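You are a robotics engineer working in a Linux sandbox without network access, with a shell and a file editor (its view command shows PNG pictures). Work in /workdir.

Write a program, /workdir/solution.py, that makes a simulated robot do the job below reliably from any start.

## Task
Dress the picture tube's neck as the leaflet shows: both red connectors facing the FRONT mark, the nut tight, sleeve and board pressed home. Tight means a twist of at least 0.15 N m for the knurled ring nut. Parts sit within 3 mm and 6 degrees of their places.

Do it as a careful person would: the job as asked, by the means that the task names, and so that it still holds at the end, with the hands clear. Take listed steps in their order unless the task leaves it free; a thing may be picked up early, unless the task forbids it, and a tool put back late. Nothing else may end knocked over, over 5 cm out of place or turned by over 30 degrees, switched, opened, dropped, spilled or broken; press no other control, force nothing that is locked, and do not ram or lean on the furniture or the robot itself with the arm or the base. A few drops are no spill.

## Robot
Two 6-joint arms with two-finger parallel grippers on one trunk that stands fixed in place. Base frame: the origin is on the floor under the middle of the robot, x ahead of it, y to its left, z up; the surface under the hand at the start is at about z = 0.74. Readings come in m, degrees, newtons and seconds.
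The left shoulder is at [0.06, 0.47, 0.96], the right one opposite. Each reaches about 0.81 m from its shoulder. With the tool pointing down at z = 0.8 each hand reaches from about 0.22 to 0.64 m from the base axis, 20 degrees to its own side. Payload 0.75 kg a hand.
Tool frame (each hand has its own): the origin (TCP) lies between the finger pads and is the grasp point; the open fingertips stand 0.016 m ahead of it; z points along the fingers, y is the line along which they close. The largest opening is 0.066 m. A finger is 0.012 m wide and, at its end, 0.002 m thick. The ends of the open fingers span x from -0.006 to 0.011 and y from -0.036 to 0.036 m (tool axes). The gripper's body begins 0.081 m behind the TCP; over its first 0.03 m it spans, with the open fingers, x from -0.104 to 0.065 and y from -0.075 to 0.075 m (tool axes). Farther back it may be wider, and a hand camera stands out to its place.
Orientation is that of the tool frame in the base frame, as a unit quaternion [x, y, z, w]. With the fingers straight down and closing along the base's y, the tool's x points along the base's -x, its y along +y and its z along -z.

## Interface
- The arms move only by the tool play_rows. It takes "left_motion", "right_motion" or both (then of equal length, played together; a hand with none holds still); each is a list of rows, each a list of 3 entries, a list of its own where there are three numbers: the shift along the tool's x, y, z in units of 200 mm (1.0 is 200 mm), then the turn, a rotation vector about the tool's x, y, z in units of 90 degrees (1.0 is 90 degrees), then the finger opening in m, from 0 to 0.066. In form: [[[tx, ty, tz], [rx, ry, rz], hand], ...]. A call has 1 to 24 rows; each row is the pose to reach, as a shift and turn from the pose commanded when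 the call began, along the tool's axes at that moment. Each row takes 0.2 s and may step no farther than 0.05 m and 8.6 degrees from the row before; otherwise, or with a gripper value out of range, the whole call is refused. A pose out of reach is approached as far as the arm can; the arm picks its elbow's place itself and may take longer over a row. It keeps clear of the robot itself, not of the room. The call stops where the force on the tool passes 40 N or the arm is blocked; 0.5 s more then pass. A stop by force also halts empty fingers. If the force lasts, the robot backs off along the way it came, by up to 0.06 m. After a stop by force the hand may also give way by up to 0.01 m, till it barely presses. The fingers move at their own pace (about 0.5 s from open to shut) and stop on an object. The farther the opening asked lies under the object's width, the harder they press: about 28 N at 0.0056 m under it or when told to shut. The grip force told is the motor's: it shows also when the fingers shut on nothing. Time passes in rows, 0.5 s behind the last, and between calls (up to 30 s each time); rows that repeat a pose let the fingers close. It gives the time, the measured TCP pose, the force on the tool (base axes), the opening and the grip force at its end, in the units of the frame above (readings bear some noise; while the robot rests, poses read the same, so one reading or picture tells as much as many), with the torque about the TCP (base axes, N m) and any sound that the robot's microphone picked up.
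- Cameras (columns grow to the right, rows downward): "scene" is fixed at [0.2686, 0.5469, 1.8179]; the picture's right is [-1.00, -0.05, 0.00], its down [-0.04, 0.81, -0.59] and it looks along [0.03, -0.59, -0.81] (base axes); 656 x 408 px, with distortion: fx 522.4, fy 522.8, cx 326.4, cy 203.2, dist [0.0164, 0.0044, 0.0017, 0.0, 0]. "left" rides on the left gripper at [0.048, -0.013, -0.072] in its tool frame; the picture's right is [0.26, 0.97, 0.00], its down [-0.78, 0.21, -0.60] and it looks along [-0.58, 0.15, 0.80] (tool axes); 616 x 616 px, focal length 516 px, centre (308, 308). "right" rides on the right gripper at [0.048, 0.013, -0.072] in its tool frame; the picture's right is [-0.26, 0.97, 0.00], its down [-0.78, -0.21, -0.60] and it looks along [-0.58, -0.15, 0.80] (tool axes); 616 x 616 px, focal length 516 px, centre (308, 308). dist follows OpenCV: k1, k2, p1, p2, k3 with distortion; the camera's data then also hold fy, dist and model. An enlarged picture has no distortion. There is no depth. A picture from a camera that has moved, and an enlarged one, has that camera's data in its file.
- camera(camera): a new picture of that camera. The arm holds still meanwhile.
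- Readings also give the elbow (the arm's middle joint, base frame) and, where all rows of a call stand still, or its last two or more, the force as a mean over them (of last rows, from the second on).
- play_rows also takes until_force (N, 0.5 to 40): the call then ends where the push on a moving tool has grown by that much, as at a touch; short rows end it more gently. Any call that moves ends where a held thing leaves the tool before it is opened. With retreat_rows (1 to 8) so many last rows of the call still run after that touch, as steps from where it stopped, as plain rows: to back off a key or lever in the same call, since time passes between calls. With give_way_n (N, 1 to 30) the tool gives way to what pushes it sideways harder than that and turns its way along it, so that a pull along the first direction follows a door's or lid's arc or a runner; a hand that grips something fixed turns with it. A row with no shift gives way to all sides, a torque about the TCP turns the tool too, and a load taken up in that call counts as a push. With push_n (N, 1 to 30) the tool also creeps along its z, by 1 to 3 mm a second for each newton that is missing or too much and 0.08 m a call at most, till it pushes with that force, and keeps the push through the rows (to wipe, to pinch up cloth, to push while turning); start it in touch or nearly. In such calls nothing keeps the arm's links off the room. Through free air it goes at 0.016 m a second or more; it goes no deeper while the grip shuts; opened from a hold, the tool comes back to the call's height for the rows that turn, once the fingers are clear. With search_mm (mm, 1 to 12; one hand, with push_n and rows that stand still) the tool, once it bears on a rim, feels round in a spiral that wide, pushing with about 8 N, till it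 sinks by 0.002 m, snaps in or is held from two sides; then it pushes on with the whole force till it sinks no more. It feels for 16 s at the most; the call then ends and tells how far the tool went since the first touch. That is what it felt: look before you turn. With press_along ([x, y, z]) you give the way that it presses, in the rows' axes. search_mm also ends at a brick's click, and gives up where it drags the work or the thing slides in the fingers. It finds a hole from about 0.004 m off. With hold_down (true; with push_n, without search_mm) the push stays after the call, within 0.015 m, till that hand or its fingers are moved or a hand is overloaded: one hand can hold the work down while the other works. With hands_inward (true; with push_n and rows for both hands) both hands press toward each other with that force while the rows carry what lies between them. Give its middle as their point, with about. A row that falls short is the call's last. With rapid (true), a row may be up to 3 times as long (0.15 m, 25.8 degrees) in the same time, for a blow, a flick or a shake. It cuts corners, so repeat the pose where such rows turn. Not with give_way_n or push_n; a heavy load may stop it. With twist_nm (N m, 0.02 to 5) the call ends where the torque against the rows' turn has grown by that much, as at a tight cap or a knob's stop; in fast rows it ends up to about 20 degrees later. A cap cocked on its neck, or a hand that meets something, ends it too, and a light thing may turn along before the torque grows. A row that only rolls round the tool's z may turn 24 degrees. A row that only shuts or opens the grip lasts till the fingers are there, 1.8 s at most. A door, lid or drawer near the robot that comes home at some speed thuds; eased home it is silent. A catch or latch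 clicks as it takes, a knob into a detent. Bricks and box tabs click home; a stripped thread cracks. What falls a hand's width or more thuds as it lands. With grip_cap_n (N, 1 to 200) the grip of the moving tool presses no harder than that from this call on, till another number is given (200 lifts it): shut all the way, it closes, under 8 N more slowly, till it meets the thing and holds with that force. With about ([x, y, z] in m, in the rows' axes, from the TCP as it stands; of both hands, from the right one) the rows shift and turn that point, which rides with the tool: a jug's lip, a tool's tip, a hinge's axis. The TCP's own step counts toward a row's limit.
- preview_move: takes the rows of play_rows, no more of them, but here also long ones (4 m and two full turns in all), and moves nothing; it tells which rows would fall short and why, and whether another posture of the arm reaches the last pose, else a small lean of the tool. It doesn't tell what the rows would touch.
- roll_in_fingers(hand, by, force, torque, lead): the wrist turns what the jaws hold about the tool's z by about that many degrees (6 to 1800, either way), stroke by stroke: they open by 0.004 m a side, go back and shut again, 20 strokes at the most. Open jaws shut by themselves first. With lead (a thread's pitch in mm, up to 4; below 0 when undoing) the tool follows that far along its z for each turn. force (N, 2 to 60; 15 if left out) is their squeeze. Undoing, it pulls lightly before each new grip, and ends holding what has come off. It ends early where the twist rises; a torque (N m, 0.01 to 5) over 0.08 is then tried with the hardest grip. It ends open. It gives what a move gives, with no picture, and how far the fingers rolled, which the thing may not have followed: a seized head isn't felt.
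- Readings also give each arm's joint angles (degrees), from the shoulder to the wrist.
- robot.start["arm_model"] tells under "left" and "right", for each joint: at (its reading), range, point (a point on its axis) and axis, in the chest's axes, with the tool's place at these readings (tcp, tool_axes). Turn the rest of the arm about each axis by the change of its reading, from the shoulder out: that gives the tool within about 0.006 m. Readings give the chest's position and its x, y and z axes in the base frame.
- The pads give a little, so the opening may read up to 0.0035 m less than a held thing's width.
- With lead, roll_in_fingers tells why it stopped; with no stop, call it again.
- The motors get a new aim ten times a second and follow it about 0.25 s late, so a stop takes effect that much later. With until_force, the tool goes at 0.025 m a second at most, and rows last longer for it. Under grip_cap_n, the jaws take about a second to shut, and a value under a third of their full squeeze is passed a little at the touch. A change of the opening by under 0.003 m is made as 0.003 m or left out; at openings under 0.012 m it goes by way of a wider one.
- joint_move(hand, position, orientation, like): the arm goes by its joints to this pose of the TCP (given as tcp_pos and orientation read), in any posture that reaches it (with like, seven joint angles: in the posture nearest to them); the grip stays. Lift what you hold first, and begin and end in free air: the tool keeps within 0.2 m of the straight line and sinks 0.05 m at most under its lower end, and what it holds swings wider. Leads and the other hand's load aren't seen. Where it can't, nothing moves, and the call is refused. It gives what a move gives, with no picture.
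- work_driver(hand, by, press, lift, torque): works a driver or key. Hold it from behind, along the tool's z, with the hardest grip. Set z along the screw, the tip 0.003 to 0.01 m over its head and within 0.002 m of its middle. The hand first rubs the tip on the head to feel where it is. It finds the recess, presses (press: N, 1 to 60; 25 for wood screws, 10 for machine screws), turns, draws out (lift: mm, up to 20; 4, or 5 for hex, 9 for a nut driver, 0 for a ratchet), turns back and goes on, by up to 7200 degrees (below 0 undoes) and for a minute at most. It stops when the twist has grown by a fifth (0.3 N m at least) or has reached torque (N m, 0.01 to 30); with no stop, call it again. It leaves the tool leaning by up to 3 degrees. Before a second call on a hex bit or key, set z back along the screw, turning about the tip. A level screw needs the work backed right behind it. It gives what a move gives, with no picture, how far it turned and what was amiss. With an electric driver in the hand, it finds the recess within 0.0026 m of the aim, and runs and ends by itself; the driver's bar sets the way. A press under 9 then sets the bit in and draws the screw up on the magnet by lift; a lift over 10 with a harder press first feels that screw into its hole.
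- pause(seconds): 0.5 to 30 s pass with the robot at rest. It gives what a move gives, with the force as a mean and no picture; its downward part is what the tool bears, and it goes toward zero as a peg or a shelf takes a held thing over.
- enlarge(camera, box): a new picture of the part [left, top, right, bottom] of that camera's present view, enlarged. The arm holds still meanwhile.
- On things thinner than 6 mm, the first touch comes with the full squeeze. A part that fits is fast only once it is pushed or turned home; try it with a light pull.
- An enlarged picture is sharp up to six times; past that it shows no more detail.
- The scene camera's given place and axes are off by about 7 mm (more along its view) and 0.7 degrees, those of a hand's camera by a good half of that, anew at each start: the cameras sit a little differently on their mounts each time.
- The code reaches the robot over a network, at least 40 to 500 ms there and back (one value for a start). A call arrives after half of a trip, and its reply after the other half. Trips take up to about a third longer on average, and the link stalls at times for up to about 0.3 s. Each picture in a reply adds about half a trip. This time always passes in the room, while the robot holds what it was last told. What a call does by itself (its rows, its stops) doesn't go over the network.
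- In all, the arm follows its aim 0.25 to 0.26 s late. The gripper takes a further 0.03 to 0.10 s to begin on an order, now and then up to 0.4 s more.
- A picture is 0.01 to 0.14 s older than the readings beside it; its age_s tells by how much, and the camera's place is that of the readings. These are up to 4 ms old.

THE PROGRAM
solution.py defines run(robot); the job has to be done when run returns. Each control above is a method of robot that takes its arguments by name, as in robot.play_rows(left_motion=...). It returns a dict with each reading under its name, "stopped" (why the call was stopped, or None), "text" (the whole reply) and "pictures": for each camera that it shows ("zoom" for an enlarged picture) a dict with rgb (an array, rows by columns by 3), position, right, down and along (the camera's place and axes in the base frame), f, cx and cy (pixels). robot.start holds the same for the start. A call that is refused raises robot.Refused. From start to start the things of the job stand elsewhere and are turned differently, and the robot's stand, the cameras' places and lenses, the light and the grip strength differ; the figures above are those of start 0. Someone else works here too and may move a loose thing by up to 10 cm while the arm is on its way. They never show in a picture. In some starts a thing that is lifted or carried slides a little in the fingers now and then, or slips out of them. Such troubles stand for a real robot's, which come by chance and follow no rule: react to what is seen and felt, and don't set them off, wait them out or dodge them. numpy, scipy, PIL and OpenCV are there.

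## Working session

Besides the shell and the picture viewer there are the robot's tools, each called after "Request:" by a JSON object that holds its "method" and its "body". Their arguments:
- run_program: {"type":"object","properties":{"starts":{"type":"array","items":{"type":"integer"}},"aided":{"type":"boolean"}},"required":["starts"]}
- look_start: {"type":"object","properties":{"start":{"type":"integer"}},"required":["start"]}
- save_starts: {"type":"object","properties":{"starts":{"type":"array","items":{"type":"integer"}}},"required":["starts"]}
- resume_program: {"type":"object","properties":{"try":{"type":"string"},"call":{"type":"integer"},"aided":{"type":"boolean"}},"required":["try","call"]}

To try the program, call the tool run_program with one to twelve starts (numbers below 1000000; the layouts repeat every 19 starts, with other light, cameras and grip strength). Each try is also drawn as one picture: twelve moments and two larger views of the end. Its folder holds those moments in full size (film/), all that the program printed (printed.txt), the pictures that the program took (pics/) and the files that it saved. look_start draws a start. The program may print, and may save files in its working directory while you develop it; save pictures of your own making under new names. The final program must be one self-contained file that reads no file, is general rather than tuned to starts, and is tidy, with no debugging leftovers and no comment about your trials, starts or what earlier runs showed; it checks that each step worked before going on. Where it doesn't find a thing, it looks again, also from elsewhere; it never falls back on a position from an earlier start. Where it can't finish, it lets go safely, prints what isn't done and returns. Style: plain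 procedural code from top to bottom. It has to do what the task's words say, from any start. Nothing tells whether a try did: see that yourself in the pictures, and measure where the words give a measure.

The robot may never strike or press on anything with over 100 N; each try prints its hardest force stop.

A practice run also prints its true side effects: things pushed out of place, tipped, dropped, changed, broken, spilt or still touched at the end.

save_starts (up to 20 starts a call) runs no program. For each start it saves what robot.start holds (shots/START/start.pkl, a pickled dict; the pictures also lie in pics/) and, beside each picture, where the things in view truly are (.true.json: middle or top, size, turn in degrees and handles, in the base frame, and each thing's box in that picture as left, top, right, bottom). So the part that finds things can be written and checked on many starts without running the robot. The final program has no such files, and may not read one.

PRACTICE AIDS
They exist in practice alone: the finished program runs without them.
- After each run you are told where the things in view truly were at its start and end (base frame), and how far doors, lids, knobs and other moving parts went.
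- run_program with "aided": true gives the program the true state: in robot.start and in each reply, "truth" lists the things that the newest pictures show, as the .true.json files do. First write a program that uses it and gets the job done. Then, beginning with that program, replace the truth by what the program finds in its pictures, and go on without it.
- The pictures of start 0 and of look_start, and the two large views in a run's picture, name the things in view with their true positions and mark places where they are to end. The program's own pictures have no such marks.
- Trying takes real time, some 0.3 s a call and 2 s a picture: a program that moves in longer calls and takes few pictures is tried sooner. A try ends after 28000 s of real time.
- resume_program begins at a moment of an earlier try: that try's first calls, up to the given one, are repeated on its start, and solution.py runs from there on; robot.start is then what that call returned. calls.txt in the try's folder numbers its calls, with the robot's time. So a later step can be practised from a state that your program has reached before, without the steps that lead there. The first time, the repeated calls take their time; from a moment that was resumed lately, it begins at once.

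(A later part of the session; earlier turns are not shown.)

```bash
cd /workdir; cat src/g_do.py src/h_job.py
```

```text
# ---------------------------------------------------------------- fine moves, taking a part and setting it down
# A LookupError says that something is not where it was thought to be; the step then starts over with a new look.

def glide(arm, goal, step=0.005):
    """Go from where the tool truly is to the goal, taking up each joint's slack as it turns round."""
    here, aim, slack, poses = where(arm), inverse(arm, *arm["aim"]), arm["slack"], []
    joints = [inverse(arm, p - arm["error"][12:], R) for p, R in [here] + line(arm, here, goal, step)]
    for change in wrap(np.diff(joints, axis=0)):
        taken = np.clip(slack + 6 * change, -play_of(arm), play_of(arm))
        aim, slack = aim + change + taken - slack, taken
        poses.append(forward(arm, aim)[:2])
    return play(arm, poses + poses[-1:])["stopped"]


def shift(arm, vector, step=0.005):
    p, R = where(arm)
    return glide(arm, (p + vector, R), step)


def settle(arm, goal, within, tries):
    """Glide again and again until the tool stands at the goal."""
    for _ in range(tries):
        if glide(arm, goal) or norm(arm["force"]) > 20:
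            raise LookupError(f"the {arm['name']} hand has met something")
        p, R = where(arm)
        miss = goal[0] - p
        say("   settle", (miss * 1000).round(1), np.degrees(turn_of(goal[1] @ R.T)).round(1), arm["force"])
        if norm(miss[:2]) < within and abs(miss[2]) < 1.5 * within and norm(turn_of(goal[1] @ R.T)) < 0.015:
            break


def heave(arm, extra, height=0.035):
    """Lift straight up. The shoulder gets a head start, or the other joints would drag the load first."""
    joints = inverse(arm, *arm["aim"])
    joints[1] -= arm["slack"][1] + (1 + extra) * play_of(arm)[1]
    play(arm, [forward(arm, joints)[:2]])
    shift(arm, height * UP, 0.012)


def lower(arm, depth, push, firm=None):
    """Go down by the depth at most, or till the tool pushes that many newtons harder; then ease off.
    With firm, it goes on up to that push as long as no snap has been heard. Returns whether it met something."""
    floor, base, met = where(arm)[0][2] - depth, None, False
    for _ in range(int(depth / 0.003 + (firm or push) / 2) + 4):
        left = where(arm)[0][2] - floor
        if met or left < 0.0007:
            break
        if base is None or arm["force"][2] < base + 2:
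            lead, slack = where(arm)[0] - as_true(arm, *arm["aim"])[0], arm["slack"]
        stopped = shift(arm, -np.clip(left, 0.002, 0.003) * UP)
        state(arm, "lower")
        base = min(arm["force"][2], 3) if base is None else base
        met = bool(stopped) or arm["force"][2] > base + (firm if firm and not WORLD["snapped"] else push)
    reached, (p, R) = where(arm)[0], as_true(arm, *arm["aim"])
    if base is not None and reached[2] - p[2] > lead[2] + 0.002:
        play(arm, [as_read(arm, reached - lead, R)] * 2)
        arm["slack"] = slack
    return met


def set_grip(arm, opening):
    arm["grip"] = float(np.clip(opening, 0, WIDE_OPEN))
    play(arm, [arm["aim"]] * 3)


def gripping(arm, name):
    return arm["opening"] > arm["grip"] + 0.004 and abs(arm["opening"] - PARTS[name]["width"] - 0.002) < 0.007


def inspect(arm, name, pose, span):
    """Find a part that stands upright near the pose."""
    model = PARTS[name]
    picture = close_up(arm, pose[0] + model["face"] * UP, model["radius"] + span + 0.006)
    p, R = search(model, [picture], pose, span, 0.0007)[0]
    nearby = [(p + rz(a)[:, 0] * r, R) for r in (0.006, 0.012) for a in np.arange(6) * np.pi / 3]
    found, agree = best_fit(model, picture, [(p, R), pose] + nearby, 0.002, 0.03 if tilt_of(R) > 0.05 else 0.001)
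    show(model, picture, found, name)
    say("  inspect", name, ((found[0] - pose[0]) * 1000).round(1), np.degrees(turn_of(found[1] @ pose[1].T))[2].round(1), "agree %.2f" % agree)
    if agree < 0.33:
        raise LookupError(f"the {name} is not where it was")
    return found


def inspect_held(arm, name):
    """Measure anew the part's pose in the tool frame: it may have slid or swung between the pads."""
    model, held = PARTS[name], arm["load"]
    if not gripping(arm, name):
        raise LookupError(f"the {name} is not in the fingers")
    picture = close_up(arm, placed(where(arm), held)[0] + model["face"] * UP, model["radius"] + 0.012)
    guesses = [placed(picture["tool"], placed(((UP - ry(swing)[:, 2]) * 0.008, ry(swing)), held)) for swing in np.radians([0, 8, -8, 16, -16])]
    searched = (search(model, [picture], guess, 0.01, 0.0007)[0] for guess in guesses)
    found, agree = best_fit(model, picture, itertools.chain(guesses[:1], searched), 0.004, 0.1)
    if agree > 0.3:
        arm["load"] = relative(picture["tool"], found)
    show(model, picture, found, name)
    say("  held", name, (arm["load"][0] * 1000).round(1), "moved", ((arm["load"][0] - held[0]) * 1000).round(1), np.degrees(turn_of(arm["load"][1] @ held[1].T)).round(1), "agree %.2f open %.1f" % (agree, arm["opening"] * 1000))


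def tool_for(arm, p, R):
    """The tool's pose that puts the held part at this pose."""
    R = R @ arm["load"][1].T
    return p - R @ arm["load"][0], R


def facing(arm, heading):
    """The held part's axes when it is upright and the hand has this heading."""
    return rz(heading - yaw_of(arm["load"][1].T @ ry(np.pi)))


def close_on(arm, name, pose, grip):
    settle(arm, grip, 0.001, 4)
    arm["load"] = relative(where(arm), pose)
    set_grip(arm, PARTS[name]["width"] - 0.010)
    inspect_held(arm, name)


def pick(name, leg):
    """Take the part and lift it. Returns False if a closer look shows that this grip will not do."""
    arm, model = leg["arm"], PARTS[name]

    def grip():
        return grip_pose(name, WORLD["loose"][name], leg["turn"], leg["lean"])

    arm["grip"] = WIDE_OPEN
    move(arm, overhead(arm, *where(arm)), *way_in(arm, *grip())[:2], rest=3)
    WORLD["loose"][name] = inspect(arm, name, WORLD["loose"][name], 0.018)
    if np.isinf(grip_cost(arm, name, WORLD["loose"][name], leg["turn"], leg["lean"], obstacles(name))):
        move(arm, overhead(arm, *where(arm)))
        return False
    arm["grip"] = model["width"] + model["room"]
    settle(arm, way_in(arm, *grip())[2], 0.0015, 3)
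    WORLD["loose"][name] = inspect(arm, name, WORLD["loose"][name], 0.004)
    WORLD["came_from"] = WORLD["loose"][name][0], leg["turn"] + yaw_of(WORLD["loose"][name][1])
    close_on(arm, name, WORLD["loose"][name], grip())
    way = way_out(arm, *where(arm))
    heave(arm, 1.6 if name == "yoke" else 0.7)
    del WORLD["loose"][name]
    inspect_held(arm, name)
    move(arm, *way)
    return True


def let_go(arm, name):
    set_grip(arm, max(arm["opening"], PARTS[name]["width"]) + 0.012)
    arm["load"] = None
    heave(arm, 0.3, 0.03)


def set_down(arm, name, spot, heading):
    move(arm, *way_out(arm, *tool_for(arm, spot, facing(arm, heading)))[::-1])
    inspect_held(arm, name)
    axes = facing(arm, heading)
    settle(arm, tool_for(arm, spot + 0.008 * UP, axes), 0.002, 3)
    lower(arm, 0.016, 4)
    WORLD["loose"][name] = np.r_[placed(where(arm), arm["load"])[0][:2], spot[2]], axes
    let_go(arm, name)
    move(arm, *way_out(arm, *where(arm)))


def fetch(name):
    """Take the part, by way of the mat if need be, in a grip that can put it on the neck. Returns that leg."""
    for _ in range(6):
        leg = plan(name)
        say("leg", name, leg["arm"]["name"], "lean %.0f turn %.0f cost %.0f" % (np.degrees(leg["lean"]), np.degrees(leg["turn"]), leg["cost"]), leg["spot"])
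        for arm in ARMS.values():
            if arm is not leg["arm"]:
                park(arm)
        if pick(name, leg):
            if leg["spot"] is None:
                return leg
            set_down(leg["arm"], name, leg["spot"], leg["heading"])
    raise LookupError(f"no good grip on the {name} came about")


# ---------------------------------------------------------------- work at the neck

PRESSED = ("sleeve", "board")
TIGHT = 0.42


def height_of(arm):
    """The held part's height against the top of the cap."""
    return placed(where(arm), arm["load"])[0][2] - WORLD["tube"][0][2]


def off_front(R):
    return wrap(yaw_of(R) - yaw_of(WORLD["tube"][1]))


def swivel(arm, angle, sink=0.0):
    """Turn the tool about the neck's axis."""
    (p, R), cap = where(arm), WORLD["tube"][0]
    glide(arm, (cap + rz(angle) @ (p - cap) - sink * UP, rz(angle) @ R))


def feed(arm, name, axes, aside):
    """Bring the held part down the neck's axis, steering at each step, till it is past the edge that it must go over."""
    axis, forces, (edge, past) = WORLD["tube"][0] + aside, [], PARTS[name]["entry"]
    for _ in range(40):
        (p, R), height = placed(where(arm), arm["load"]), height_of(arm)
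        if height > edge + 0.001 or not forces:
            forces.append(arm["force"][2])
        if height < past or arm["force"][2] > max(np.median(forces[-3:]), 0) + 5 or not gripping(arm, name):
            break
        step = np.clip((height - edge - 0.004) / 2, 0.002, 0.008)
        glide(arm, tool_for(arm, np.r_[(p + 0.7 * (axis - p))[:2], p[2] - step], turn(0.7 * turn_of(axes @ R.T)) @ R))
        say("   feed", ((placed(where(arm), arm["load"])[0] - WORLD["tube"][0]) * 1000).round(1), arm["force"].round(0))
    return height < past


def thread_on(leg, name):
    """Take the held part over the cap and down the neck; where it is held up, lift it, look again and aim a little aside."""
    arm, cap = leg["arm"], WORLD["tube"][0]
    axes = WORLD["tube"][1] if "front" in PARTS[name] else facing(arm, leg["heading"])
    goal = tool_for(arm, cap + 0.02 * UP, axes)
    move(arm, overhead(arm, *goal), goal)
    for attempt in range(8):
        inspect_held(arm, name)
        aside = rz(2.4 * attempt)[:, 0] * 0.0009 * (attempt > 1)
        settle(arm, tool_for(arm, cap + aside + 0.012 * UP, axes), 0.0015, 3)
        if feed(arm, name, axes, aside):
            return
        say("HELD UP", name, round(height_of(arm) * 1000, 1))
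        shift(arm, (0.025 - height_of(arm)) * UP)
    raise LookupError(f"the {name} does not go over the neck")


def bring_home(arm, name):
    """Set the held part straight once more just over its seat, lower it or press it home, and let go."""
    seat = PARTS[name]["seat"]
    if "front" in PARTS[name] and name not in PRESSED:
        shift(arm, (seat + 0.007 - height_of(arm)) * UP)
        inspect_held(arm, name)
        error = off_front(placed(where(arm), arm["load"])[1])
        if abs(error) > np.radians(1):
            swivel(arm, -error)
    elif height_of(arm) > seat + 0.012:
        shift(arm, (seat + 0.008 - height_of(arm)) * UP)
    if name in PRESSED:
        lower(arm, height_of(arm) - seat + 0.008, 22, firm=33)
    elif "ring" in name:
        lower(arm, height_of(arm) - seat - 0.002, 4)
    else:
        lower(arm, height_of(arm) - seat + 0.006, 6 if name == "yoke" else 3)
    say("bottom", name, round((height_of(arm) - seat) * 1000, 1), "snapped", WORLD["snapped"])
    let_go(arm, name)


def approach_neck(name):
    """Bring an empty hand over the neck, in a posture that can take the part there."""
    leg = best_leg(name, (mounting_costs(name) + turn_costs(name))[:, None], [None])
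    above = grip_pose(name, upright(WORLD["tube"][0] + 0.014 * UP), leg["heading"], leg["lean"])
    leg["arm"]["grip"] = WIDE_OPEN
    move(leg["arm"], overhead(leg["arm"], *above), above, rest=3)
    return leg


def look_at_neck(arm, name):
    """The part's pose on the neck, looked for from its seat upward."""
    model, (cap, axes) = PARTS[name], WORLD["tube"]
    for level in np.arange(model["seat"], 0.001, 0.02):
        picture = close_up(arm, cap + (level + model["face"] + 0.005) * UP, model["radius"] + 0.014)
        pose, agree = best_fit(model, picture, [(cap + (level + z) * UP, axes) for z in (0, 0.005, 0.01, 0.015)], 0.003, 0.03)
        show(model, picture, pose, name)
        say("  on neck", name, ((pose[0] - cap - model["seat"] * UP) * 1000).round(1), np.degrees(turn_of(pose[1] @ axes.T)).round(1), "agree %.2f" % agree)
        if agree > 0.28:
            return pose
    raise LookupError(f"the {name} is not to be seen on the neck")


def over_seat(name, pose):
    return pose[0][2] - WORLD["tube"][0][2] - PARTS[name]["seat"]


def sits_right(name, pose):
    if name in PRESSED:
        return WORLD["snapped"] and over_seat(name, pose) < 0.006
    if name == "nut":
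        return over_seat(name, pose) < 0.007 and pose[1][2, 2] > np.cos(np.radians(4))
    return over_seat(name, pose) < 0.0025 and abs(off_front(pose[1])) < np.radians(3.5)


def make_sure(leg, name):
    """Look at the part on the neck, and take it again for as long as it does not sit right."""
    arm, model = leg["arm"], PARTS[name]
    for _ in range(5):
        pose = look_at_neck(arm, name)
        if sits_right(name, pose):
            return
        say("AGAIN", name)
        heading = leg["turn"] + yaw_of(pose[1]) if "front" in model else leg["heading"]
        p, R = grip_pose(name, upright(pose[0] + 0.0008 * UP), heading, leg["lean"])
        arm["grip"] = model["width"] + model["room"]
        settle(arm, (p + 0.015 * UP, R), 0.0015, 3)
        close_on(arm, name, pose, (p, R))
        if height_of(arm) > model["entry"][1]:
            heave(arm, 0.7, 0.025 - height_of(arm))
            thread_on(leg, name)
        bring_home(arm, name)
    raise RuntimeError(f"the {name} does not come to sit right")


def stroke_for(arm):
    """The lean, first heading and angle of the stroke that suits this arm best for turning the nut."""
    costs, best = neck_costs(arm, "nut"), (-np.inf,)
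    for (i, heading), (j, lean), steps in itertools.product(enumerate(HEADINGS), enumerate(LEANS), range(4, 17)):
        worth = 2 * steps - costs[i - np.arange(steps + 1), j].max()
        if worth > best[0]:
            best = worth, lean, heading, steps * HEADINGS[1]
    if len(best) == 1:
        raise RuntimeError("the hand has no room to turn the nut")
    return best[1:]


def tighten(arm):
    """Screw the nut down stroke by stroke, going back well above the rings' tabs, till the twist is well over what is asked."""
    lean, heading, angle = stroke_for(arm)
    p, R = grip_pose("nut", upright(WORLD["tube"][0] + (PARTS["nut"]["seat"] + 0.002 + 0.009 * np.sin(lean)) * UP), heading, lean)
    say("stroke", np.degrees([lean, heading, angle]))
    twist, arm["grip"] = 0, 0.054
    for _ in range(int(np.radians(2400) / angle)):
        move(arm, (p + 0.022 * UP, R))
        settle(arm, (p + 0.012 * UP, R), 0.0015, 3)
        lower(arm, where(arm)[0][2] - p[2], 12)
        set_grip(arm, 0.031)
        if not gripping(arm, "nut"):
            raise LookupError("the nut is not between the fingers")
        turned = 0
        out = []  # dev
        while turned < angle and twist < TIGHT:
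            step = np.radians(15 if twist < 0.12 else 4)
            swivel(arm, -step, 0.0001)
            turned, twist = turned + step, arm["torque"][2]
            out.append(twist)  # dev
        state(arm, "stroke %s" % np.round(out, 2))
        let_go(arm, "nut")
        if twist >= TIGHT:
            break
    if twist < TIGHT or over_seat("nut", look_at_neck(arm, "nut")) > 0.0025:
        raise RuntimeError("the nut does not come down tight")


def withdraw(name):
    """Put back what is held, and bring both hands up and away."""
    for arm in ARMS.values():
        holds = arm["load"] is not None and gripping(arm, name)
        if where(arm)[0][2] < WORLD["table"] + TRAVEL - 0.02 or arm["load"]:
            if not holds:
                set_grip(arm, max(arm["opening"], PARTS[name]["width"] + 0.008))
            heave(arm, 0.3, 0.03)
            move(arm, *way_out(arm, *where(arm)))
        if holds:
            set_down(arm, name, *WORLD["came_from"])
        arm["load"] = None
        park(arm)


def dress(name):
    """Mount one part. After a surprise, look for it on the table and on the neck, and go on from where it is."""
    WORLD["snapped"] = False
    for attempt in range(8):
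        try:
            if attempt:
                withdraw(name)
                WORLD["loose"].pop(name, None)
                find_parts(survey(SURVEY if attempt % 2 else OTHER_SURVEY), [part for part in PARTS if part not in WORLD["done"] + [name]])
                find_stray(name, WORLD["pictures"])
            if name in WORLD["loose"]:
                leg = fetch(name)
                thread_on(leg, name)
                bring_home(leg["arm"], name)
            else:
                leg = approach_neck(name)
            make_sure(leg, name)
            if name == "nut":
                tighten(leg["arm"])
            move(leg["arm"], *way_out(leg["arm"], *where(leg["arm"])))
            return
        except LookupError as surprise:
            print(f"Looking again: {surprise}.")
            trouble(name, surprise)  # dev
    raise RuntimeError(f"the {name} could not be mounted")


def run(robot):
    begin(robot)
    name = next(iter(PARTS))
    try:
        take_stock()
        mounted("stock")  # dev
        for name in PARTS:
            dress(name)
            WORLD["done"].append(name)
            mounted(name)  # dev
        print("The neck is dressed.")
    except (RuntimeError, LookupError, robot.Refused) as reason:
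        print(f"Stopped, because {reason}. Not done: {', '.join(part for part in PARTS if part not in WORLD['done'])}.")
    try:
        if "table" in WORLD:
            withdraw(name)
    except (LookupError, robot.Refused) as reason:
        print(f"The hands could not be parked: {reason}.")
```

```bash
cd /workdir; cat dev/build.py dev/sab.py log.sh dev/sum.py dev/ev.py dev/sub.py dev/callof.sh; ls runs | tail -50
```

```text
import glob,re,sys
text=''.join(open(f).read() for f in sorted(glob.glob('/workdir/src/[a-y]_*.py')))
if sys.argv[1:2]==['dev']:
    helpers=open('/workdir/dev/L.py').read().split("exec(compile(open(_f).read(),_f,'exec'))\n")[1]
    text="import pickle,sys,time\nsys.path.insert(0,'/workdir/dev')\n"+text.replace('def run(robot)','def job(robot)')+helpers.replace('try: run(robot)','try: job(robot)')+'\nrun=dev_run\n'+''.join(open(f).read() for f in sys.argv[2:])
else:
    text=''.join(l for l in text.splitlines(True) if not re.match(r'\s*(say|show|state)\(',l) and not l.rstrip().endswith('# dev'))
compile(text,'solution.py','exec'); open('/workdir/solution.py','w').write(text); print(len(text.splitlines()),'lines')
_pick=pick; DROPPED=set()
def pick(name,leg):
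    global move
    rng=np.random.default_rng(int(abs(WORLD['tube'][0][0])*1e6)+len(name)+len(WORLD['done']))
    if name in DROPPED or rng.random()>SAB.get(name,0): return _pick(name,leg)
    m0=move
    def m(arm,*goals,**k):
        if name in WORLD['loose'] or arm['load'] is None: return m0(arm,*goals,**k)
        DROPPED.add(name); h=rng.choice(HEIGHTS); path=[where(arm)]+list(goals); pts=np.concatenate([np.linspace(a[0],b[0],20) for a,b in zip(path,path[1:])])
        q=pts[np.argmin(abs(pts[:,2]-path[0][0][2]+0.035-h))]; m0(arm,(q,goals[0][1])); g=arm['grip']
        set_grip(arm,arm['opening']+0.008); set_grip(arm,g); raise LookupError('TEST DROP from %.2f'%h)
    move=m
    try: return _pick(name,leg)
    finally: move=m0
SAB={'orange ring':0.8,'blue ring':0.8,'green ring':0.8,'nut':0.3}; HEIGHTS=[0.06,0.08,0.1,0.15]
# usage: sh log.sh run start [pattern to leave out]
r=$(ls -d runs/$1_start$2); grep -v '^$' $r/printed.txt | grep -Ev "${3:-^ +(feed|lower)}" | sed "s/np.float64//g; s/  */ /g" | cut -c1-220; cp $r/shown.png pics/a.png 2>/dev/null
import sys,re,glob
for f in sorted(glob.glob('/workdir/runs/%s_*/printed.txt'%sys.argv[1]),key=lambda f:int(re.search(r'start(\d+)',f)[1])):
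    L=open(f).read().split('\n'); out=[]
    for l in L:
        if l.startswith(('Looking','Stopped','HELD UP','CRASH','AGAIN','The ','TRUTH')) or 'thud' in l or 'crack' in l:
            out.append(re.sub(r'; the commanded.*|the \w+ arm was stopped: |Looking again: |stopped in | Not done.*','',l)[:90])
    print(re.search(r'start(\d+)',f)[1],' | '.join(out))
import sys; sys.path.insert(0,'/workdir/dev')
from L import *
import glob
# per picture: fit yaw error against truth, and true yaws of the rings on the neck
for r in sys.argv[2:]:
    F=load('runs/%s_start%s/fits.pkl'%(sys.argv[1],r)); print('==',r); last={}
    for i,(n,p,q) in enumerate(F):
        T={t['name']:t for t in p['truth'] or []}; t=T.get(NAMES[n]); out=''
        if t and 'front' in PARTS[n]:
            e=D(wrap(yaw_of(q[1])-Rd(t['yaw']-90)))
            if abs(e)>2.5: out+=' fit err %.0f'%e
        for k in PARTS:
            t=T.get(NAMES[k])
            if t and 'front' in PARTS[k] and t['centre'][2]>0.85 and abs(t['centre'][2]-0.9467-PARTS[k]['seat'])<0.03 and abs(t['yaw']-last.get(k,999))>2: out+=' | %s %.0f'%(k,t['yaw']); last[k]=t['yaw']
        if out: print(i,n,p['by'],out)
def sub(fn,a,b):
    fn='/workdir/src/'+[f for f in __import__('os').listdir('/workdir/src') if f.startswith(fn)][0]
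    s=open(fn).read(); assert s.count(a)==1,(fn,a,s.count(a)); open(fn,'w').write(s.replace(a,b))
def between(fn,a,b,new):
    fn='/workdir/src/'+[f for f in __import__('os').listdir('/workdir/src') if f.startswith(fn)][0]
    s=open(fn).read(); i=s.index(a); j=s.index(b,i) if b else len(s); open(fn,'w').write(s[:i]+new+s[j:])
# usage: sh dev/callof.sh run start tag
t=$(grep "CHECKPOINT $3 " runs/$1_start$2/printed.txt | awk '{print $NF}'); grep " $t s pause" runs/$1_start$2/calls.txt
029_start35
030_start23
030_start26
030_start31
030_start35
031_start38
031_start39
032_start40
032_start41
032_start42
032_start43
032_start44
032_start45
032_start46
032_start47
032_start48
032_start49
032_start51
032_start56
033_start41
034_start23
034_start26
034_start41
034_start42
034_start43
034_start44
034_start45
034_start46
034_start47
034_start48
034_start49
034_start56
035_start23
036_start23
037_start1
037_start11
037_start13
037_start16
037_start2
037_start4
037_start6
037_start9
038_start42
038_start44
038_start49
038_start50
038_start52
038_start53
038_start54
038_start56
```

```bash
cd /workdir; cat dev/L.py; python3 dev/sum.py 038; ls runs/038_start56 runs/038_start56/film; cat runs/038_start56/printed.txt | wc -l
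```

```text
import glob as _g, pickle, sys, time
for _f in sorted(_g.glob('/workdir/src/[a-y]_*.py')):
    exec(compile(open(_f).read(),_f,'exec'))
np.set_printoptions(precision=4,suppress=True,linewidth=170)
D=np.degrees; Rd=np.radians
def dump(o,fn): pickle.dump(o,open(fn,'wb'))
def load(fn): return pickle.load(open(fn,'rb'))
def hush(): print('\n'*2500)
NAMES={'yoke':'deflection yoke','sleeve':'magnet sleeve','orange ring':'purity ring','blue ring':'four-pole ring','green ring':'six-pole ring','nut':'knurled ring nut','board':'neck board'}
def yaw(R): return D(np.arctan2(R[1,0],R[0,0]))
def sheet(*a,**k):
    import common; common.sheet(*a,**k)
def draw(model,pic,pose,gamma=0.7,pts=True):
    im=(255*(pic['rgb']/255)**gamma).astype(np.uint8).copy()
    for e in model['edges']:
        for u in project(pic,pose[0]+e['at']@pose[1].T): cv2.circle(im,tuple(int(v) for v in np.clip((u-0.5)*16,-1e6,1e6)),20,(255,0,255),-1,cv2.LINE_AA,4)
    return im
def resid(model,pics,pose):
    out=[]
    for e in model['edges']:
        r=[]
        for p in pics:
            lv,n,m=edge_planes(e,p,*pose,0.0012)
            if not len(m): r.append('  -  '); continue
            i=np.array([np.argmin(norm(e['at']@pose[1].T-l)) for l in lv]); o=np.sum((e['off']@pose[1].T)[i]*n,1)
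            r.append('%5.2f(%d)'%(np.median(-m/o)*1000,len(m)))
        out.append(e['colour'][:3]+' '+' '.join(r))
    return out
def save_world(fn='world.pkl'): dump((ARMS,{k:v for k,v in WORLD.items() if k!='robot'}),fn)
def load_world(fn):
    A,W=load(fn); r=WORLD.get('robot'); old={h:dict(a) for h,a in ARMS.items()}
    ARMS.clear(); ARMS.update(A); WORLD.update(W)
    for h in old:
        for k in ('read','aim','opening','force','slack'): ARMS[h][k]=old[h][k]
SHOWN=[]; FITS=[]
def say(*a): print(*a)
def show(model,pic,pose,name=''):
    SHOWN.append(draw(model,pic,pose))
    FITS.append((name,{k:v for k,v in pic.items() if k!='arm'},pose))
def truth(name,cam='scene'):
    r=WORLD['robot'].camera(camera=cam)
    for t in r.get('truth') or []:
        if t['name']==NAMES[name]: return t
def state(arm,r=None,tag=''):
    p,R=where(arm); a=as_true(arm,*arm['aim'])[0]; cap=WORLD['tube'][0]
    print(tag,'tcp-cap',((p-cap)*1000).round(1),'lag',((p-a)*1000).round(1),'F',arm['force'].round(1),'open %.1f'%(arm['opening']*1000),r and r['stopped'],r and r.get('sound',''))
def finish(cols=5,scale=0.5):
    if SHOWN: sheet(SHOWN,'shown.png',cols,scale)
    dump(FITS,'fits.pkl'); hush()
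def state(arm,r=None,tag=''):
    p,R=where(arm); a=as_true(arm,*arm['aim'])[0]; cap=WORLD['tube'][0]
    extra=[l for l in r['text'].split('\n') if not l.startswith(('time','left','right','chest','stops so'))] if r else ''
    print(tag,((p-cap)*1000).round(1),'lag',((p-a)*1000).round(1),'F',arm['force'].round(0),'o %.1f'%(arm['opening']*1000),extra or '')
def checkpoint(tag):
    r=note(WORLD['robot'].pause(seconds=0.5)); print('CHECKPOINT',tag,r['time'])
    W={k:v for k,v in WORLD.items() if k not in('robot','close')}; W['pictures']=[{k:v for k,v in p.items() if k not in('looks','spots','matches')} for p in W['pictures']]
    dump((ARMS,W),'/workdir/dev/ck_%s.pkl'%tag)
def restore(robot,tag):
    A,W=load('/workdir/dev/ck_%s.pkl'%tag); ARMS.clear(); ARMS.update(A); WORLD.clear(); WORLD.update(W); WORLD['robot']=robot
QUIET=set()
def say(*a):
    if a[0].strip() not in QUIET: print(*a)
QUIET={'settle'}
def state(arm,tag=''):
    p,R=where(arm); a,Ra=as_true(arm,*arm['aim']); cap=WORLD['tube'][0]
    print('  ',tag,((p-cap)*1000).round(1),'lag',((p-a)*1000).round(1),D(turn_of(R@Ra.T))[2].round(1),'F',arm['force'].round(0),'o %.1f'%(arm['opening']*1000))
def show(model,pic,pose,name=''):
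    SHOWN.append(cv2.putText(cv2.resize(draw(model,pic,pose),(308,308),interpolation=cv2.INTER_AREA),str(len(SHOWN)),(3,15),0,0.5,(255,255,0),1))
    FITS.append((name,dict({k:v for k,v in pic.items() if k!='arm'},truth=TRUTH[0],by=sys._getframe(1).f_code.co_name),pose)); print('#%d'%(len(SHOWN)-1),end='')
def snap(tag):
    r=note(WORLD['robot'].pause(seconds=0.5)); print('CHECKPOINT',tag,r['time'])
    W={k:v for k,v in WORLD.items() if k!='robot'}
    if 'pictures' in W: W['pictures']=[{k:v for k,v in p.items() if k not in('looks','spots','matches','arm')} for p in W['pictures']]
    if PICS.get('id')==id(WORLD.get('pictures')): W['pictures']=PICS['fn']
    else: PICS.update(id=id(WORLD.get('pictures')),fn='ck_%s.pkl'%tag)
    dump((ARMS,W),'ck_%s.pkl'%tag)
PICS={}
def restore(robot,folder,tag):
    A,W=load('%s/ck_%s.pkl'%(folder,tag))
    if isinstance(W.get('pictures'),str): W['pictures']=load(folder+'/'+W['pictures'])[1]['pictures']
    ARMS.clear(); ARMS.update(A); WORLD.clear(); WORLD.update(W); WORLD['robot']=robot
def told(name):
    r=WORLD['robot'].camera(camera='scene')
    for t in r.get('truth') or []:
        if t['name']==NAMES[name]: print('TRUTH',name,t['centre'],t['yaw'],'tilt',t['tilt'])
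def mounted(name): snap(name.split()[0])
TROUBLES=[]
def trouble(name,e):
    import traceback; print('TROUBLE',[f.name for f in traceback.extract_tb(e.__traceback__)])
    TROUBLES.append(name); snap('trouble%d'%len(TROUBLES)); told(name)
def dev_run(robot):
    import traceback
    try: run(robot)
    except Exception: print('CRASH',traceback.format_exc())
    finally: finish(8,1)
TRUTH=[None]
42 HEARD thud None 424.6 | TEST DROP from 0.15. | TRUTH orange ring [0.498, -0.33, 0.761] -95.0 tilt 25 | row 10 (right hand): the held thing left the tool | TRUTH orange ring [0.454, -0.01, 0.908] -86.0 tilt 22 | the orange ring is not to be seen on the neck. | TRUTH orange ring [0.454, -0.01, 0.908] -86.0 tilt 22 | the orange ring is not to be seen on the neck. | TRUTH orange ring [0.454, -0.01, 0.908] -86.0 tilt 22 | the orange ring is not to be seen on the neck. | TRUTH orange ring [0.454, -0.01, 0.908] -86.0 tilt 22 | the orange ring is not to be seen on the neck. | TRUTH orange ring [0.454, -0.01, 0.908] -86.0 tilt 22 | the orange ring is not to be seen on the neck. | TRUTH orange ring [0.454, -0.01, 0.908] -86.0 tilt 22 | the orange ring is not to be seen on the neck. | TRUTH orange ring [0.454, -0.01, 0.908] -86.0 tilt 22 | Stopped, because the orange ring could not be mounted.
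44 HELD UP sleeve -25.6 | HELD UP sleeve -24.6 | HELD UP sleeve -24.2 | TEST DROP from 0.08. | TRUTH orange ring [0.562, -0.313, 0.761] -76.0 tilt 24 | HELD UP orange ring 2.5 | the orange ring is not in the fingers. | TRUTH orange ring [0.455, -0.01, 0.891] -94.0 tilt 0 | the orange ring is not to be seen on the neck. | TRUTH orange ring [0.455, -0.01, 0.891] -94.0 tilt 0 | the orange ring is not to be seen on the neck. | TRUTH orange ring [0.455, -0.01, 0.891] -94.0 tilt 0 | the orange ring is not to be seen on the neck. | TRUTH orange ring [0.455, -0.01, 0.891] -94.0 tilt 0 | the orange ring is not to be seen on the neck. | TRUTH orange ring [0.455, -0.01, 0.891] -94.0 tilt 0 | the orange ring is not to be seen on the neck. | TRUTH orange ring [0.455, -0.01, 0.891] -94.0 tilt 0 | the orange ring is not to be seen on the neck. | TRUTH orange ring [0.455, -0.01, 0.891] -94.0 tilt 0 | Stopped, because the orange ring could not be mounted.
49 HELD UP sleeve -26.3 | HELD UP sleeve -26.3 | TEST DROP from 0.08. | TRUTH orange ring [0.545, -0.42, 0.761] -68.0 tilt 31 | AGAIN orange ring | the right hand has met something. | TRUTH orange ring [0.504, -0.06, 0.908] -90.0 tilt 15 | row 14 (right hand): the arm was blocked | TRUTH orange ring [0.504, -0.06, 0.908] -90.0 tilt 15 | row 6 (right hand): the force on the tool passed its limit at 60 N (the readings are from  | TRUTH orange ring [0.504, -0.06, 0.908] -90.0 tilt 15 | the orange ring is not to be seen on the neck. | TRUTH orange ring [0.504, -0.06, 0.908] -90.0 tilt 15 | the orange ring is not to be seen on the neck. | TRUTH orange ring [0.504, -0.06, 0.908] -90.0 tilt 15 | the orange ring is not to be seen on the neck. | TRUTH orange ring [0.504, -0.06, 0.908] -90.0 tilt 15 | the orange ring is not to be seen on the neck.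 | TRUTH orange ring [0.504, -0.06, 0.908] -90.0 tilt 15 | Stopped, because the orange ring could not be mounted.
50 TEST DROP from 0.08. | TRUTH green ring [0.484, -0.259, 0.761] -99.0 tilt 24 | The neck is dressed.
52 HELD UP sleeve -24.2 | TEST DROP from 0.08. | TRUTH orange ring [0.497, -0.421, 0.761] -70.0 tilt 24 | HEARD thud None 822.4 | TEST DROP from 0.15. | TRUTH green ring [0.493, -0.374, 0.76] -76.0 tilt 29 | The neck is dressed.
53 the sleeve is not where it was. | TRUTH sleeve [0.394, 0.044, 0.756] 8.0 tilt 0 | TEST DROP from 0.08. | TRUTH orange ring [0.432, -0.436, 0.761] -60.0 tilt 31 | the right hand has met something. | TRUTH orange ring [0.431, -0.437, 0.761] -60.0 tilt 31 | the right hand has met something. | TRUTH orange ring [0.426, -0.442, 0.761] -66.0 tilt 32 | the right hand has met something. | TRUTH orange ring [0.425, -0.442, 0.76] -66.0 tilt 32 | the right hand has met something. | TRUTH orange ring [0.418, -0.444, 0.76] -68.0 tilt 32 | the right hand has met something. | TRUTH orange ring [0.41, -0.448, 0.76] -71.0 tilt 32 | the right hand has met something. | TRUTH orange ring [0.406, -0.449, 0.76] -73.0 tilt 32 | the right hand has met something. | TRUTH orange ring [0.401, -0.45, 0.76] -74.0 tilt 32 | Stopped, because the orange ring could not be mounted.
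54 HELD UP sleeve -24.2 | TEST DROP from 0.08. | TRUTH orange ring [0.386, -0.404, 0.761] -80.0 tilt 24 | TEST DROP from 0.06. | TRUTH blue ring [0.394, -0.264, 0.761] -126.0 tilt 25 | HEARD thud None 786.3 | TEST DROP from 0.15. | TRUTH green ring [0.469, -0.33, 0.742] -84.0 tilt 180 | HELD UP board -0.6 | The neck is dressed.
56 TEST DROP from 0.10. | TRUTH orange ring [0.448, -0.36, 0.76] -78.0 tilt 24 | the right hand has met something. | TRUTH orange ring [0.372, -0.251, 0.742] 50.0 tilt 0 | the right hand has met something. | TRUTH orange ring [0.372, -0.251, 0.742] 50.0 tilt 0 | AGAIN orange ring | TEST DROP from 0.10. | TRUTH green ring [0.407, -0.252, 0.747] 166.0 tilt 167 | the nut is not between the fingers. | TRUTH nut [0.408, -0.01, 0.907] 149.0 tilt 0 | HELD UP board 5.9 | HELD UP board 3.4 | HELD UP board -0.2 | HELD UP board 0.1 | HELD UP board -0.8 | HELD UP board 0.3 | HELD UP board -0.7 | HELD UP board -0.2 | the board does not go over the neck. | TRUTH board [0.397, 0.005, 0.983] -91.0 tilt 2 | HELD UP board 5.4 | HELD UP board 7.3 | HELD UP board 1.0 | HELD UP board -0.2 | HELD UP board -0.4 | HELD UP board -0.3 | HELD UP board -0.0 | HELD UP board -0.5 | the board does not go over the neck. | TRUTH board [0.397, 0.005, 0.986] -91.0 tilt 2 | HELD UP board 6.1 | HELD UP board 9.3 | HELD UP board 6.9 | HELD UP board 8.7 | HELD UP board 4.8 | HELD UP board -1.1 | HEARD thud None 2308.9 | the board is not to be seen on the neck. | TRUTH board [0.192, 0.266, 0.754] -138.0 tilt 180 | the board is not to be seen on the neck. | TRUTH board [0.192, 0.266, 0.754] -138.0 tilt 180 | the board is not to be seen on the neck. | TRUTH board [0.192, 0.266, 0.754] -138.0 tilt 180 | the board is not to be seen on the neck. | TRUTH board [0.192, 0.266, 0.754] -138.0 tilt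 180 | the board is not to be seen on the neck. | TRUTH board [0.192, 0.266, 0.754] -138.0 tilt 180 | the board is not to be seen on the neck. | TRUTH board [0.192, 0.266, 0.754] -138.0 tilt 180 | Stopped, because the board could not be mounted.
runs/038_start56:
calls.txt
ck_blue.pkl
ck_green.pkl
ck_nut.pkl
ck_orange.pkl
ck_sleeve.pkl
ck_stock.pkl
ck_trouble1.pkl
ck_trouble10.pkl
ck_trouble11.pkl
ck_trouble12.pkl
ck_trouble13.pkl
ck_trouble2.pkl
ck_trouble3.pkl
ck_trouble4.pkl
ck_trouble5.pkl
ck_trouble6.pkl
ck_trouble7.pkl
ck_trouble8.pkl
ck_trouble9.pkl
ck_yoke.pkl
film
film.png
fits.pkl
pics
printed.txt
shown.png
solution.py

runs/038_start56/film:
00_0s.png
01_90s.png
02_221s.png
03_449s.png
04_801s.png
05_1068s.png
06_1447s.png
07_1905s.png
08_2436s.png
09_2606s.png
10_2900s.png
11_3081s.png
3035
```

View /workdir/start0/pics/000_scene.png

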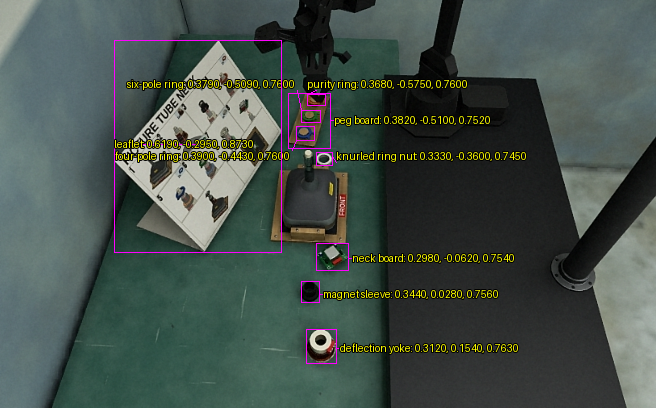

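```bash
cd /workdir; sh log.sh 038 56 'XXXX' | awk '/CHECKPOINT nut/,/TROUBLE/' | head -130; sh log.sh 038 56 | head -20
```

```text
CHECKPOINT nut 1628.7
leg board left lean 0 turn 0 cost 52 [0.36 0.16 0.74]
#69 inspect board [-0.7 -0.4 1.6] -1.6 agree 0.72
leg board left lean 0 turn 180 cost 52 [0.36 0.16 0.74]
#70 inspect board [-1.2 -0.3 0.7] -0.2 agree 0.62
#71 inspect board [-0.3 -0.7 0.1] -1.4 agree 0.50
#72 held board [-0.9 0.6 38.4] moved [-0.5 0.9 1.5] [-1.5 -0.1 -2.6] agree 0.56 open 26.9
#73 held board [-0.6 0.8 38.3] moved [ 0.4 0.3 -0.2] [-0.4 0.6 -0.2] agree 0.56 open 26.9
#74 held board [-0.9 0.4 38.3] moved [-0.3 -0.5 0.1] [ 0.5 -0.7 0.8] agree 0.58 open 26.9
 lower [ -47.1 171.2 -162. ] lag [ 3.3 -1.2 5.5] -0.3 F [0. 0. 2.] o 26.9
 lower [ -47.8 171.5 -165.4] lag [ 2.6 -1. 5.1] -0.2 F [-0. -0. 2.] o 26.9
 lower [ -47.4 171.2 -166.8] lag [ 2.8 -1.4 6.7] -0.3 F [ 0. 1. 10.] o 26.9
leg board left lean 21 turn 180 cost 22 None
#75 inspect board [-0.3 0.7 0.8] -1.4 agree 0.68
#76 inspect board [-0.2 -0.2 -0.5] -0.7 agree 0.62
#77 held board [11.3 -0.1 35.1] moved [ 0.9 -1.6 -1. ] [-0.6 1.9 -0.6] agree 0.56 open 26.9
#78 held board [11.3 -0.1 35. ] moved [ 0.1 -0. -0.1] [0.1 0.1 0.1] agree 0.59 open 26.9
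#79 held board [ 7. -0.2 32. ] moved [-4.3 -0. -3. ] [ 0.1 -12.3 0.4] agree 0.52 open 26.9
 feed [-2.2 4.2 7. ] [-2. 2. 11.]
 feed [-1.3 4.4 6.4] [-2. 5. 14.]
 feed [-1.2 4.4 6.4] [-3. 6. 15.]
 feed [-0.5 3.2 5.9] [-3. 5. 28.]
HELD UP board 5.9
#80 held board [ 6.8 -0.2 31.3] moved [-0.3 -0. -0.7] [-0.2 -1.3 0.1] agree 0.54 open 26.9
 feed [-6. 5.4 4. ] [-7. 9. 18.]
 feed [-2.8 2.5 3.4] [-10. 13. 25.]
HELD UP board 3.4
#81 held board [ 5.1 0.1 34.9] moved [-1.7 0.4 3.6] [-0.3 -0.5 -0.9] agree 0.59 open 26.9
 feed [-7.2 4.8 -0.2] [ 1. -4. 9.]
HELD UP board -0.2
#82 held board [ 4.9 0.2 34.7] moved [-0.2 0.1 -0.2] [-0.2 -0.4 -0. ] agree 0.59 open 26.9
 feed [-3.5 7.9 -0.2] [ 2. -5. 6.]
 feed [-2.8 6.2 0.1] [-3. 4. 10.]
HELD UP board 0.1
#83 held board [ 4.8 0.2 34.5] moved [-0.2 -0. -0.2] [ 0. -0.4 0.2] agree 0.60 open 26.9
 feed [-5.2 6.7 -0.8] [ 2. -4. 9.]
HELD UP board -0.8
#84 held board [ 4.2 0.3 33.5] moved [-0.5 0.1 -1.1] [-0.3 -1.9 0.1] agree 0.57 open 26.9
 feed [-7.4 11.8 0.9] [-3. 5. 4.]
 feed [-4.9 8.5 0.3] [ 1. -1. 13.]
HELD UP board 0.3
#85 held board [ 4.6 0.3 34.1] moved [0.4 0.1 0.7] [-0. 1.3 -0.2] agree 0.61 open 26.9
 feed [-5.4 7.6 -0.7] [ 2. -4. 11.]
HELD UP board -0.7
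#86 held board [ 4.5 0.3 33.8] moved [-0.1 0. -0.3] [-0. -0.3 0. ] agree 0.59 open 26.9
 feed [-4.7 6.8 -0.2] [ 2. -3. 7.]
HELD UP board -0.2
Looking again: the board does not go over the neck.
TROUBLE ['dress', 'thread_on']
cradle score 1.4380682
cap rays [(0.04), (0.08), (0.16), (0.06), (0.35), (0.25), (0.19)]
cap rays [(0.04), (0.08), (0.16), (0.06), (0.35), (0.25), (0.19)]
cap rays [(0.19), (0.2), (0.3), (0.05), (0.07), (0.14), (0.04)]
cap [ 0.4078 -0.0114 0.946 ] -179.9 other [-0.3 0.1 0.6]
found yoke [0.335 0.135 0.74 ] votes 10.0
found sleeve [0.513 0.191 0.74 ] votes 12.9
found orange ring [ 0.463 -0.357 0.758] votes 10.7
found blue ring [ 0.457 -0.225 0.758] votes 15.0
found green ring [ 0.459 -0.291 0.758] votes 13.4
found nut [ 0.355 -0.161 0.74 ] votes 11.2
found board [0.357 0.277 0.74 ] votes 9.5
CHECKPOINT stock 173.5
leg yoke left lean 21 turn 160 cost 23 None
#0 inspect yoke [ 1.6 -0.3 1.1] 3.8 agree 0.92
#1 inspect yoke [ 0.1 -0.2 0.1] -1.8 agree 0.82
#2 held yoke [17. -0.7 48.1] moved [ 0.7 0. -0.6] [ 0.3 0.3 -0.3] agree 0.90 open 42.9
#3 held yoke [16.4 -0.5 48.7] moved [-0.6 0.2 0.5] [-0.4 -0.4 -0.5] agree 0.85 open 42.9
#4 held yoke [17.1 -0.7 48.1] moved [ 0.6 -0.2 -0.5] [0.5 0.4 0.8] agree 0.70 open 42.9
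#5 held yoke [17.5 -1.1 47.7] moved [ 0.4 -0.4 -0.4] [0.5 0.3 0.1] agree 0.53 open 42.9
```

```bash
cd /workdir; sh log.sh 038 56 'feed|lower|found' | awk '/CHECKPOINT nut/,0' | sed -n 30,110p
```

```text
HELD UP board -0.2
Looking again: the board does not go over the neck.
TROUBLE ['dress', 'thread_on']
CHECKPOINT trouble6 1808.6
TRUTH board [0.397, 0.005, 0.983] -91.0 tilt 2
#87 held board [ 4.3 0.2 33.6] moved [-0.2 -0.1 -0.2] [-0.1 -0.5 0.5] agree 0.61 open 26.9
#88stray board [0.357 0.161 0.74 ] votes 7.7 [0.3589 0.1614 0.7406] tilt 1 agree 0.58
leg board left lean 21 turn 180 cost 22 None
#89 inspect board [-0.1 -0.1 0.1] 0.5 agree 0.68
#90 inspect board [ 0.1 0.1 -0.3] -0.8 agree 0.62
#91 held board [ 9.8 -0.1 35.4] moved [ 0.6 0.5 -0.7] [-0.3 1.9 -0.5] agree 0.59 open 26.9
#92 held board [ 9.9 -0.1 35.3] moved [ 0. 0. -0.1] [0. 0.1 0. ] agree 0.61 open 26.9
#93 held board [ 5.7 0. 32.9] moved [-4.2 0.1 -2.4] [ -0.7 -11.7 0.3] agree 0.49 open 26.9
HELD UP board 5.4
#94 held board [ 5.2 0. 31.5] moved [-0.4 0. -1.4] [ 0.2 -2.2 -0.2] agree 0.51 open 26.9
HELD UP board 7.3
#95 held board [ 5.3 -0.2 31.6] moved [ 0.1 -0.2 0.1] [0.5 0.2 0.2] agree 0.56 open 26.9
HEARD None stopped in row 3 (left hand): the force on the tool passed its limit at 41 N (the readings are from after the stop); the commanded pose is now the measured one 2000.6
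HELD UP board 1.0
#96 held board [ 4.4 0.3 33. ] moved [-0.9 0.5 1.4] [-0.7 -1. -1. ] agree 0.59 open 26.9
HELD UP board -0.2
#97 held board [ 4.3 0.2 32.9] moved [-0.1 -0.1 -0.1] [ 0.2 -0.2 0.1] agree 0.60 open 26.9
HELD UP board -0.4
#98 held board [ 4.1 0.3 32.4] moved [-0.2 0. -0.4] [-0.1 -0.8 0.1] agree 0.59 open 26.9
HELD UP board -0.3
#99 held board [ 4.1 0.3 32.1] moved [-0. 0.1 -0.3] [-0.2 -0.2 0.1] agree 0.60 open 26.9
HELD UP board -0.0
#100 held board [ 4. 0.4 31.9] moved [-0.1 0. -0.3] [-0. -0.3 0. ] agree 0.59 open 26.9
HELD UP board -0.5
Looking again: the board does not go over the neck.
TROUBLE ['dress', 'thread_on']
CHECKPOINT trouble7 2050.5
TRUTH board [0.397, 0.005, 0.986] -91.0 tilt 2
#101 held board [ 3.6 -0. 31.3] moved [-0.4 -0.4 -0.5] [ 0.6 -1.1 0.4] agree 0.62 open 26.9
#102stray board [0.357 0.161 0.74 ] votes 2.2 [0.3583 0.1597 0.7404] tilt 1 agree 0.62
leg board left lean 21 turn 180 cost 22 None
#103 inspect board [0.3 0.3 0.3] 0.2 agree 0.67
#104 inspect board [-0.1 0.2 -0.2] -0.5 agree 0.61
#105 held board [10.5 -0.3 35.8] moved [ 0.8 -0.2 -0.6] [-0.3 2.3 -0.7] agree 0.56 open 26.9
#106 held board [10.7 -0.4 35.5] moved [ 0.2 -0.1 -0.3] [ 0.2 -0.4 0. ] agree 0.59 open 26.9
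#107 held board [ 6.6 -0.2 32.7] moved [-4.1 0.2 -2.8] [ -0.6 -11.7 0.4] agree 0.50 open 26.9
HELD UP board 6.1
#108 held board [ 5.2 -0.3 30.3] moved [-1.4 -0.1 -2.5] [ 0.6 -4.8 -0.2] agree 0.53 open 26.9
HELD UP board 9.3
#109 held board [ 6. -0.7 30.5] moved [ 0.8 -0.5 0.2] [0.8 1.8 0.7] agree 0.51 open 26.9
HELD UP board 6.9
#110 held board [ 7.5 0.6 28.3] moved [ 1.5 1.3 -2.1] [-2.7 4.6 1.6] agree 0.37 open 26.9
HELD UP board 8.7
#111 held board [ 6.2 0.3 28.1] moved [-1.3 -0.3 -0.2] [ 0.2 -4.8 -1.3] agree 0.47 open 26.9
HELD UP board 4.8
#112 held board [ 2.9 0.4 33.7] moved [-3.4 0.1 5.6] [ 0.1 -4.7 -0.9] agree 0.59 open 26.9
HELD UP board -1.1
#113 held board [ 0.2 -0.3 32.1] moved [-2.7 -0.7 -1.5] [ 2.2 -6.8 0.4] agree 0.55 open 26.9
bottom board -2.4 snapped False
HEARD thud None 2308.9
#114 on neck board [-2.7 0.7 -0. ] [ 0.4 -0.4 -4.3] agree 0.06
Looking again: the board is not to be seen on the neck.
TROUBLE ['dress', 'make_sure', 'look_at_neck']
CHECKPOINT trouble8 2312.3
TRUTH board [0.192, 0.266, 0.754] -138.0 tilt 180
#115stray board [ 0.475 -0.017 0.74 ] votes 0.6 [ 0.4978 -0.0117 0.7635] tilt 21 agree 0.07
#116stray board [0.449 0.005 0.8 ] votes 0.5 [0.4308 0.003 0.8123] tilt 18 agree 0.09
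#117 on neck board [ 4.3 1.2 -0.5] [-0.1 0.3 14.7] agree 0.08
Looking again: the board is not to be seen on the neck.
TROUBLE ['dress', 'make_sure', 'look_at_neck']
CHECKPOINT trouble9 2460.4
TRUTH board [0.192, 0.266, 0.754] -138.0 tilt 180
#118stray board [0.465 0.021 0.749] votes 0.5 [0.4904 0.0071 0.7724] tilt 14 agree 0.09
#119stray board [0.437 0.005 0.8 ] votes 0.4 [0.4205 0.0016 0.8214] tilt 24 agree 0.09
#120 on neck board [-3. 3.5 9.3] [-0.5 0.4 -3. ] agree 0.06
Looking again: the board is not to be seen on the neck.
TROUBLE ['dress', 'make_sure', 'look_at_neck']
CHECKPOINT trouble10 2605.5
TRUTH board [0.192, 0.266, 0.754] -138.0 tilt 180
#121stray board [ 0.583 -0.215 0.74 ] votes 0.5 [ 0.6026 -0.2216 0.7227] tilt 24 agree 0.07
#122stray board [ 0.443 -0.009 0.78 ] votes 0.5 [0.4227 0.0083 0.8124] tilt 24 agree 0.06
#123 on neck board [ 1.2 3.5 15.6] [ -0.2 0.1 -10.7] agree 0.11
Looking again: the board is not to be seen on the neck.
TROUBLE ['dress', 'make_sure', 'look_at_neck']
CHECKPOINT trouble11 2752.3
TRUTH board [0.192, 0.266, 0.754] -138.0 tilt 180
```

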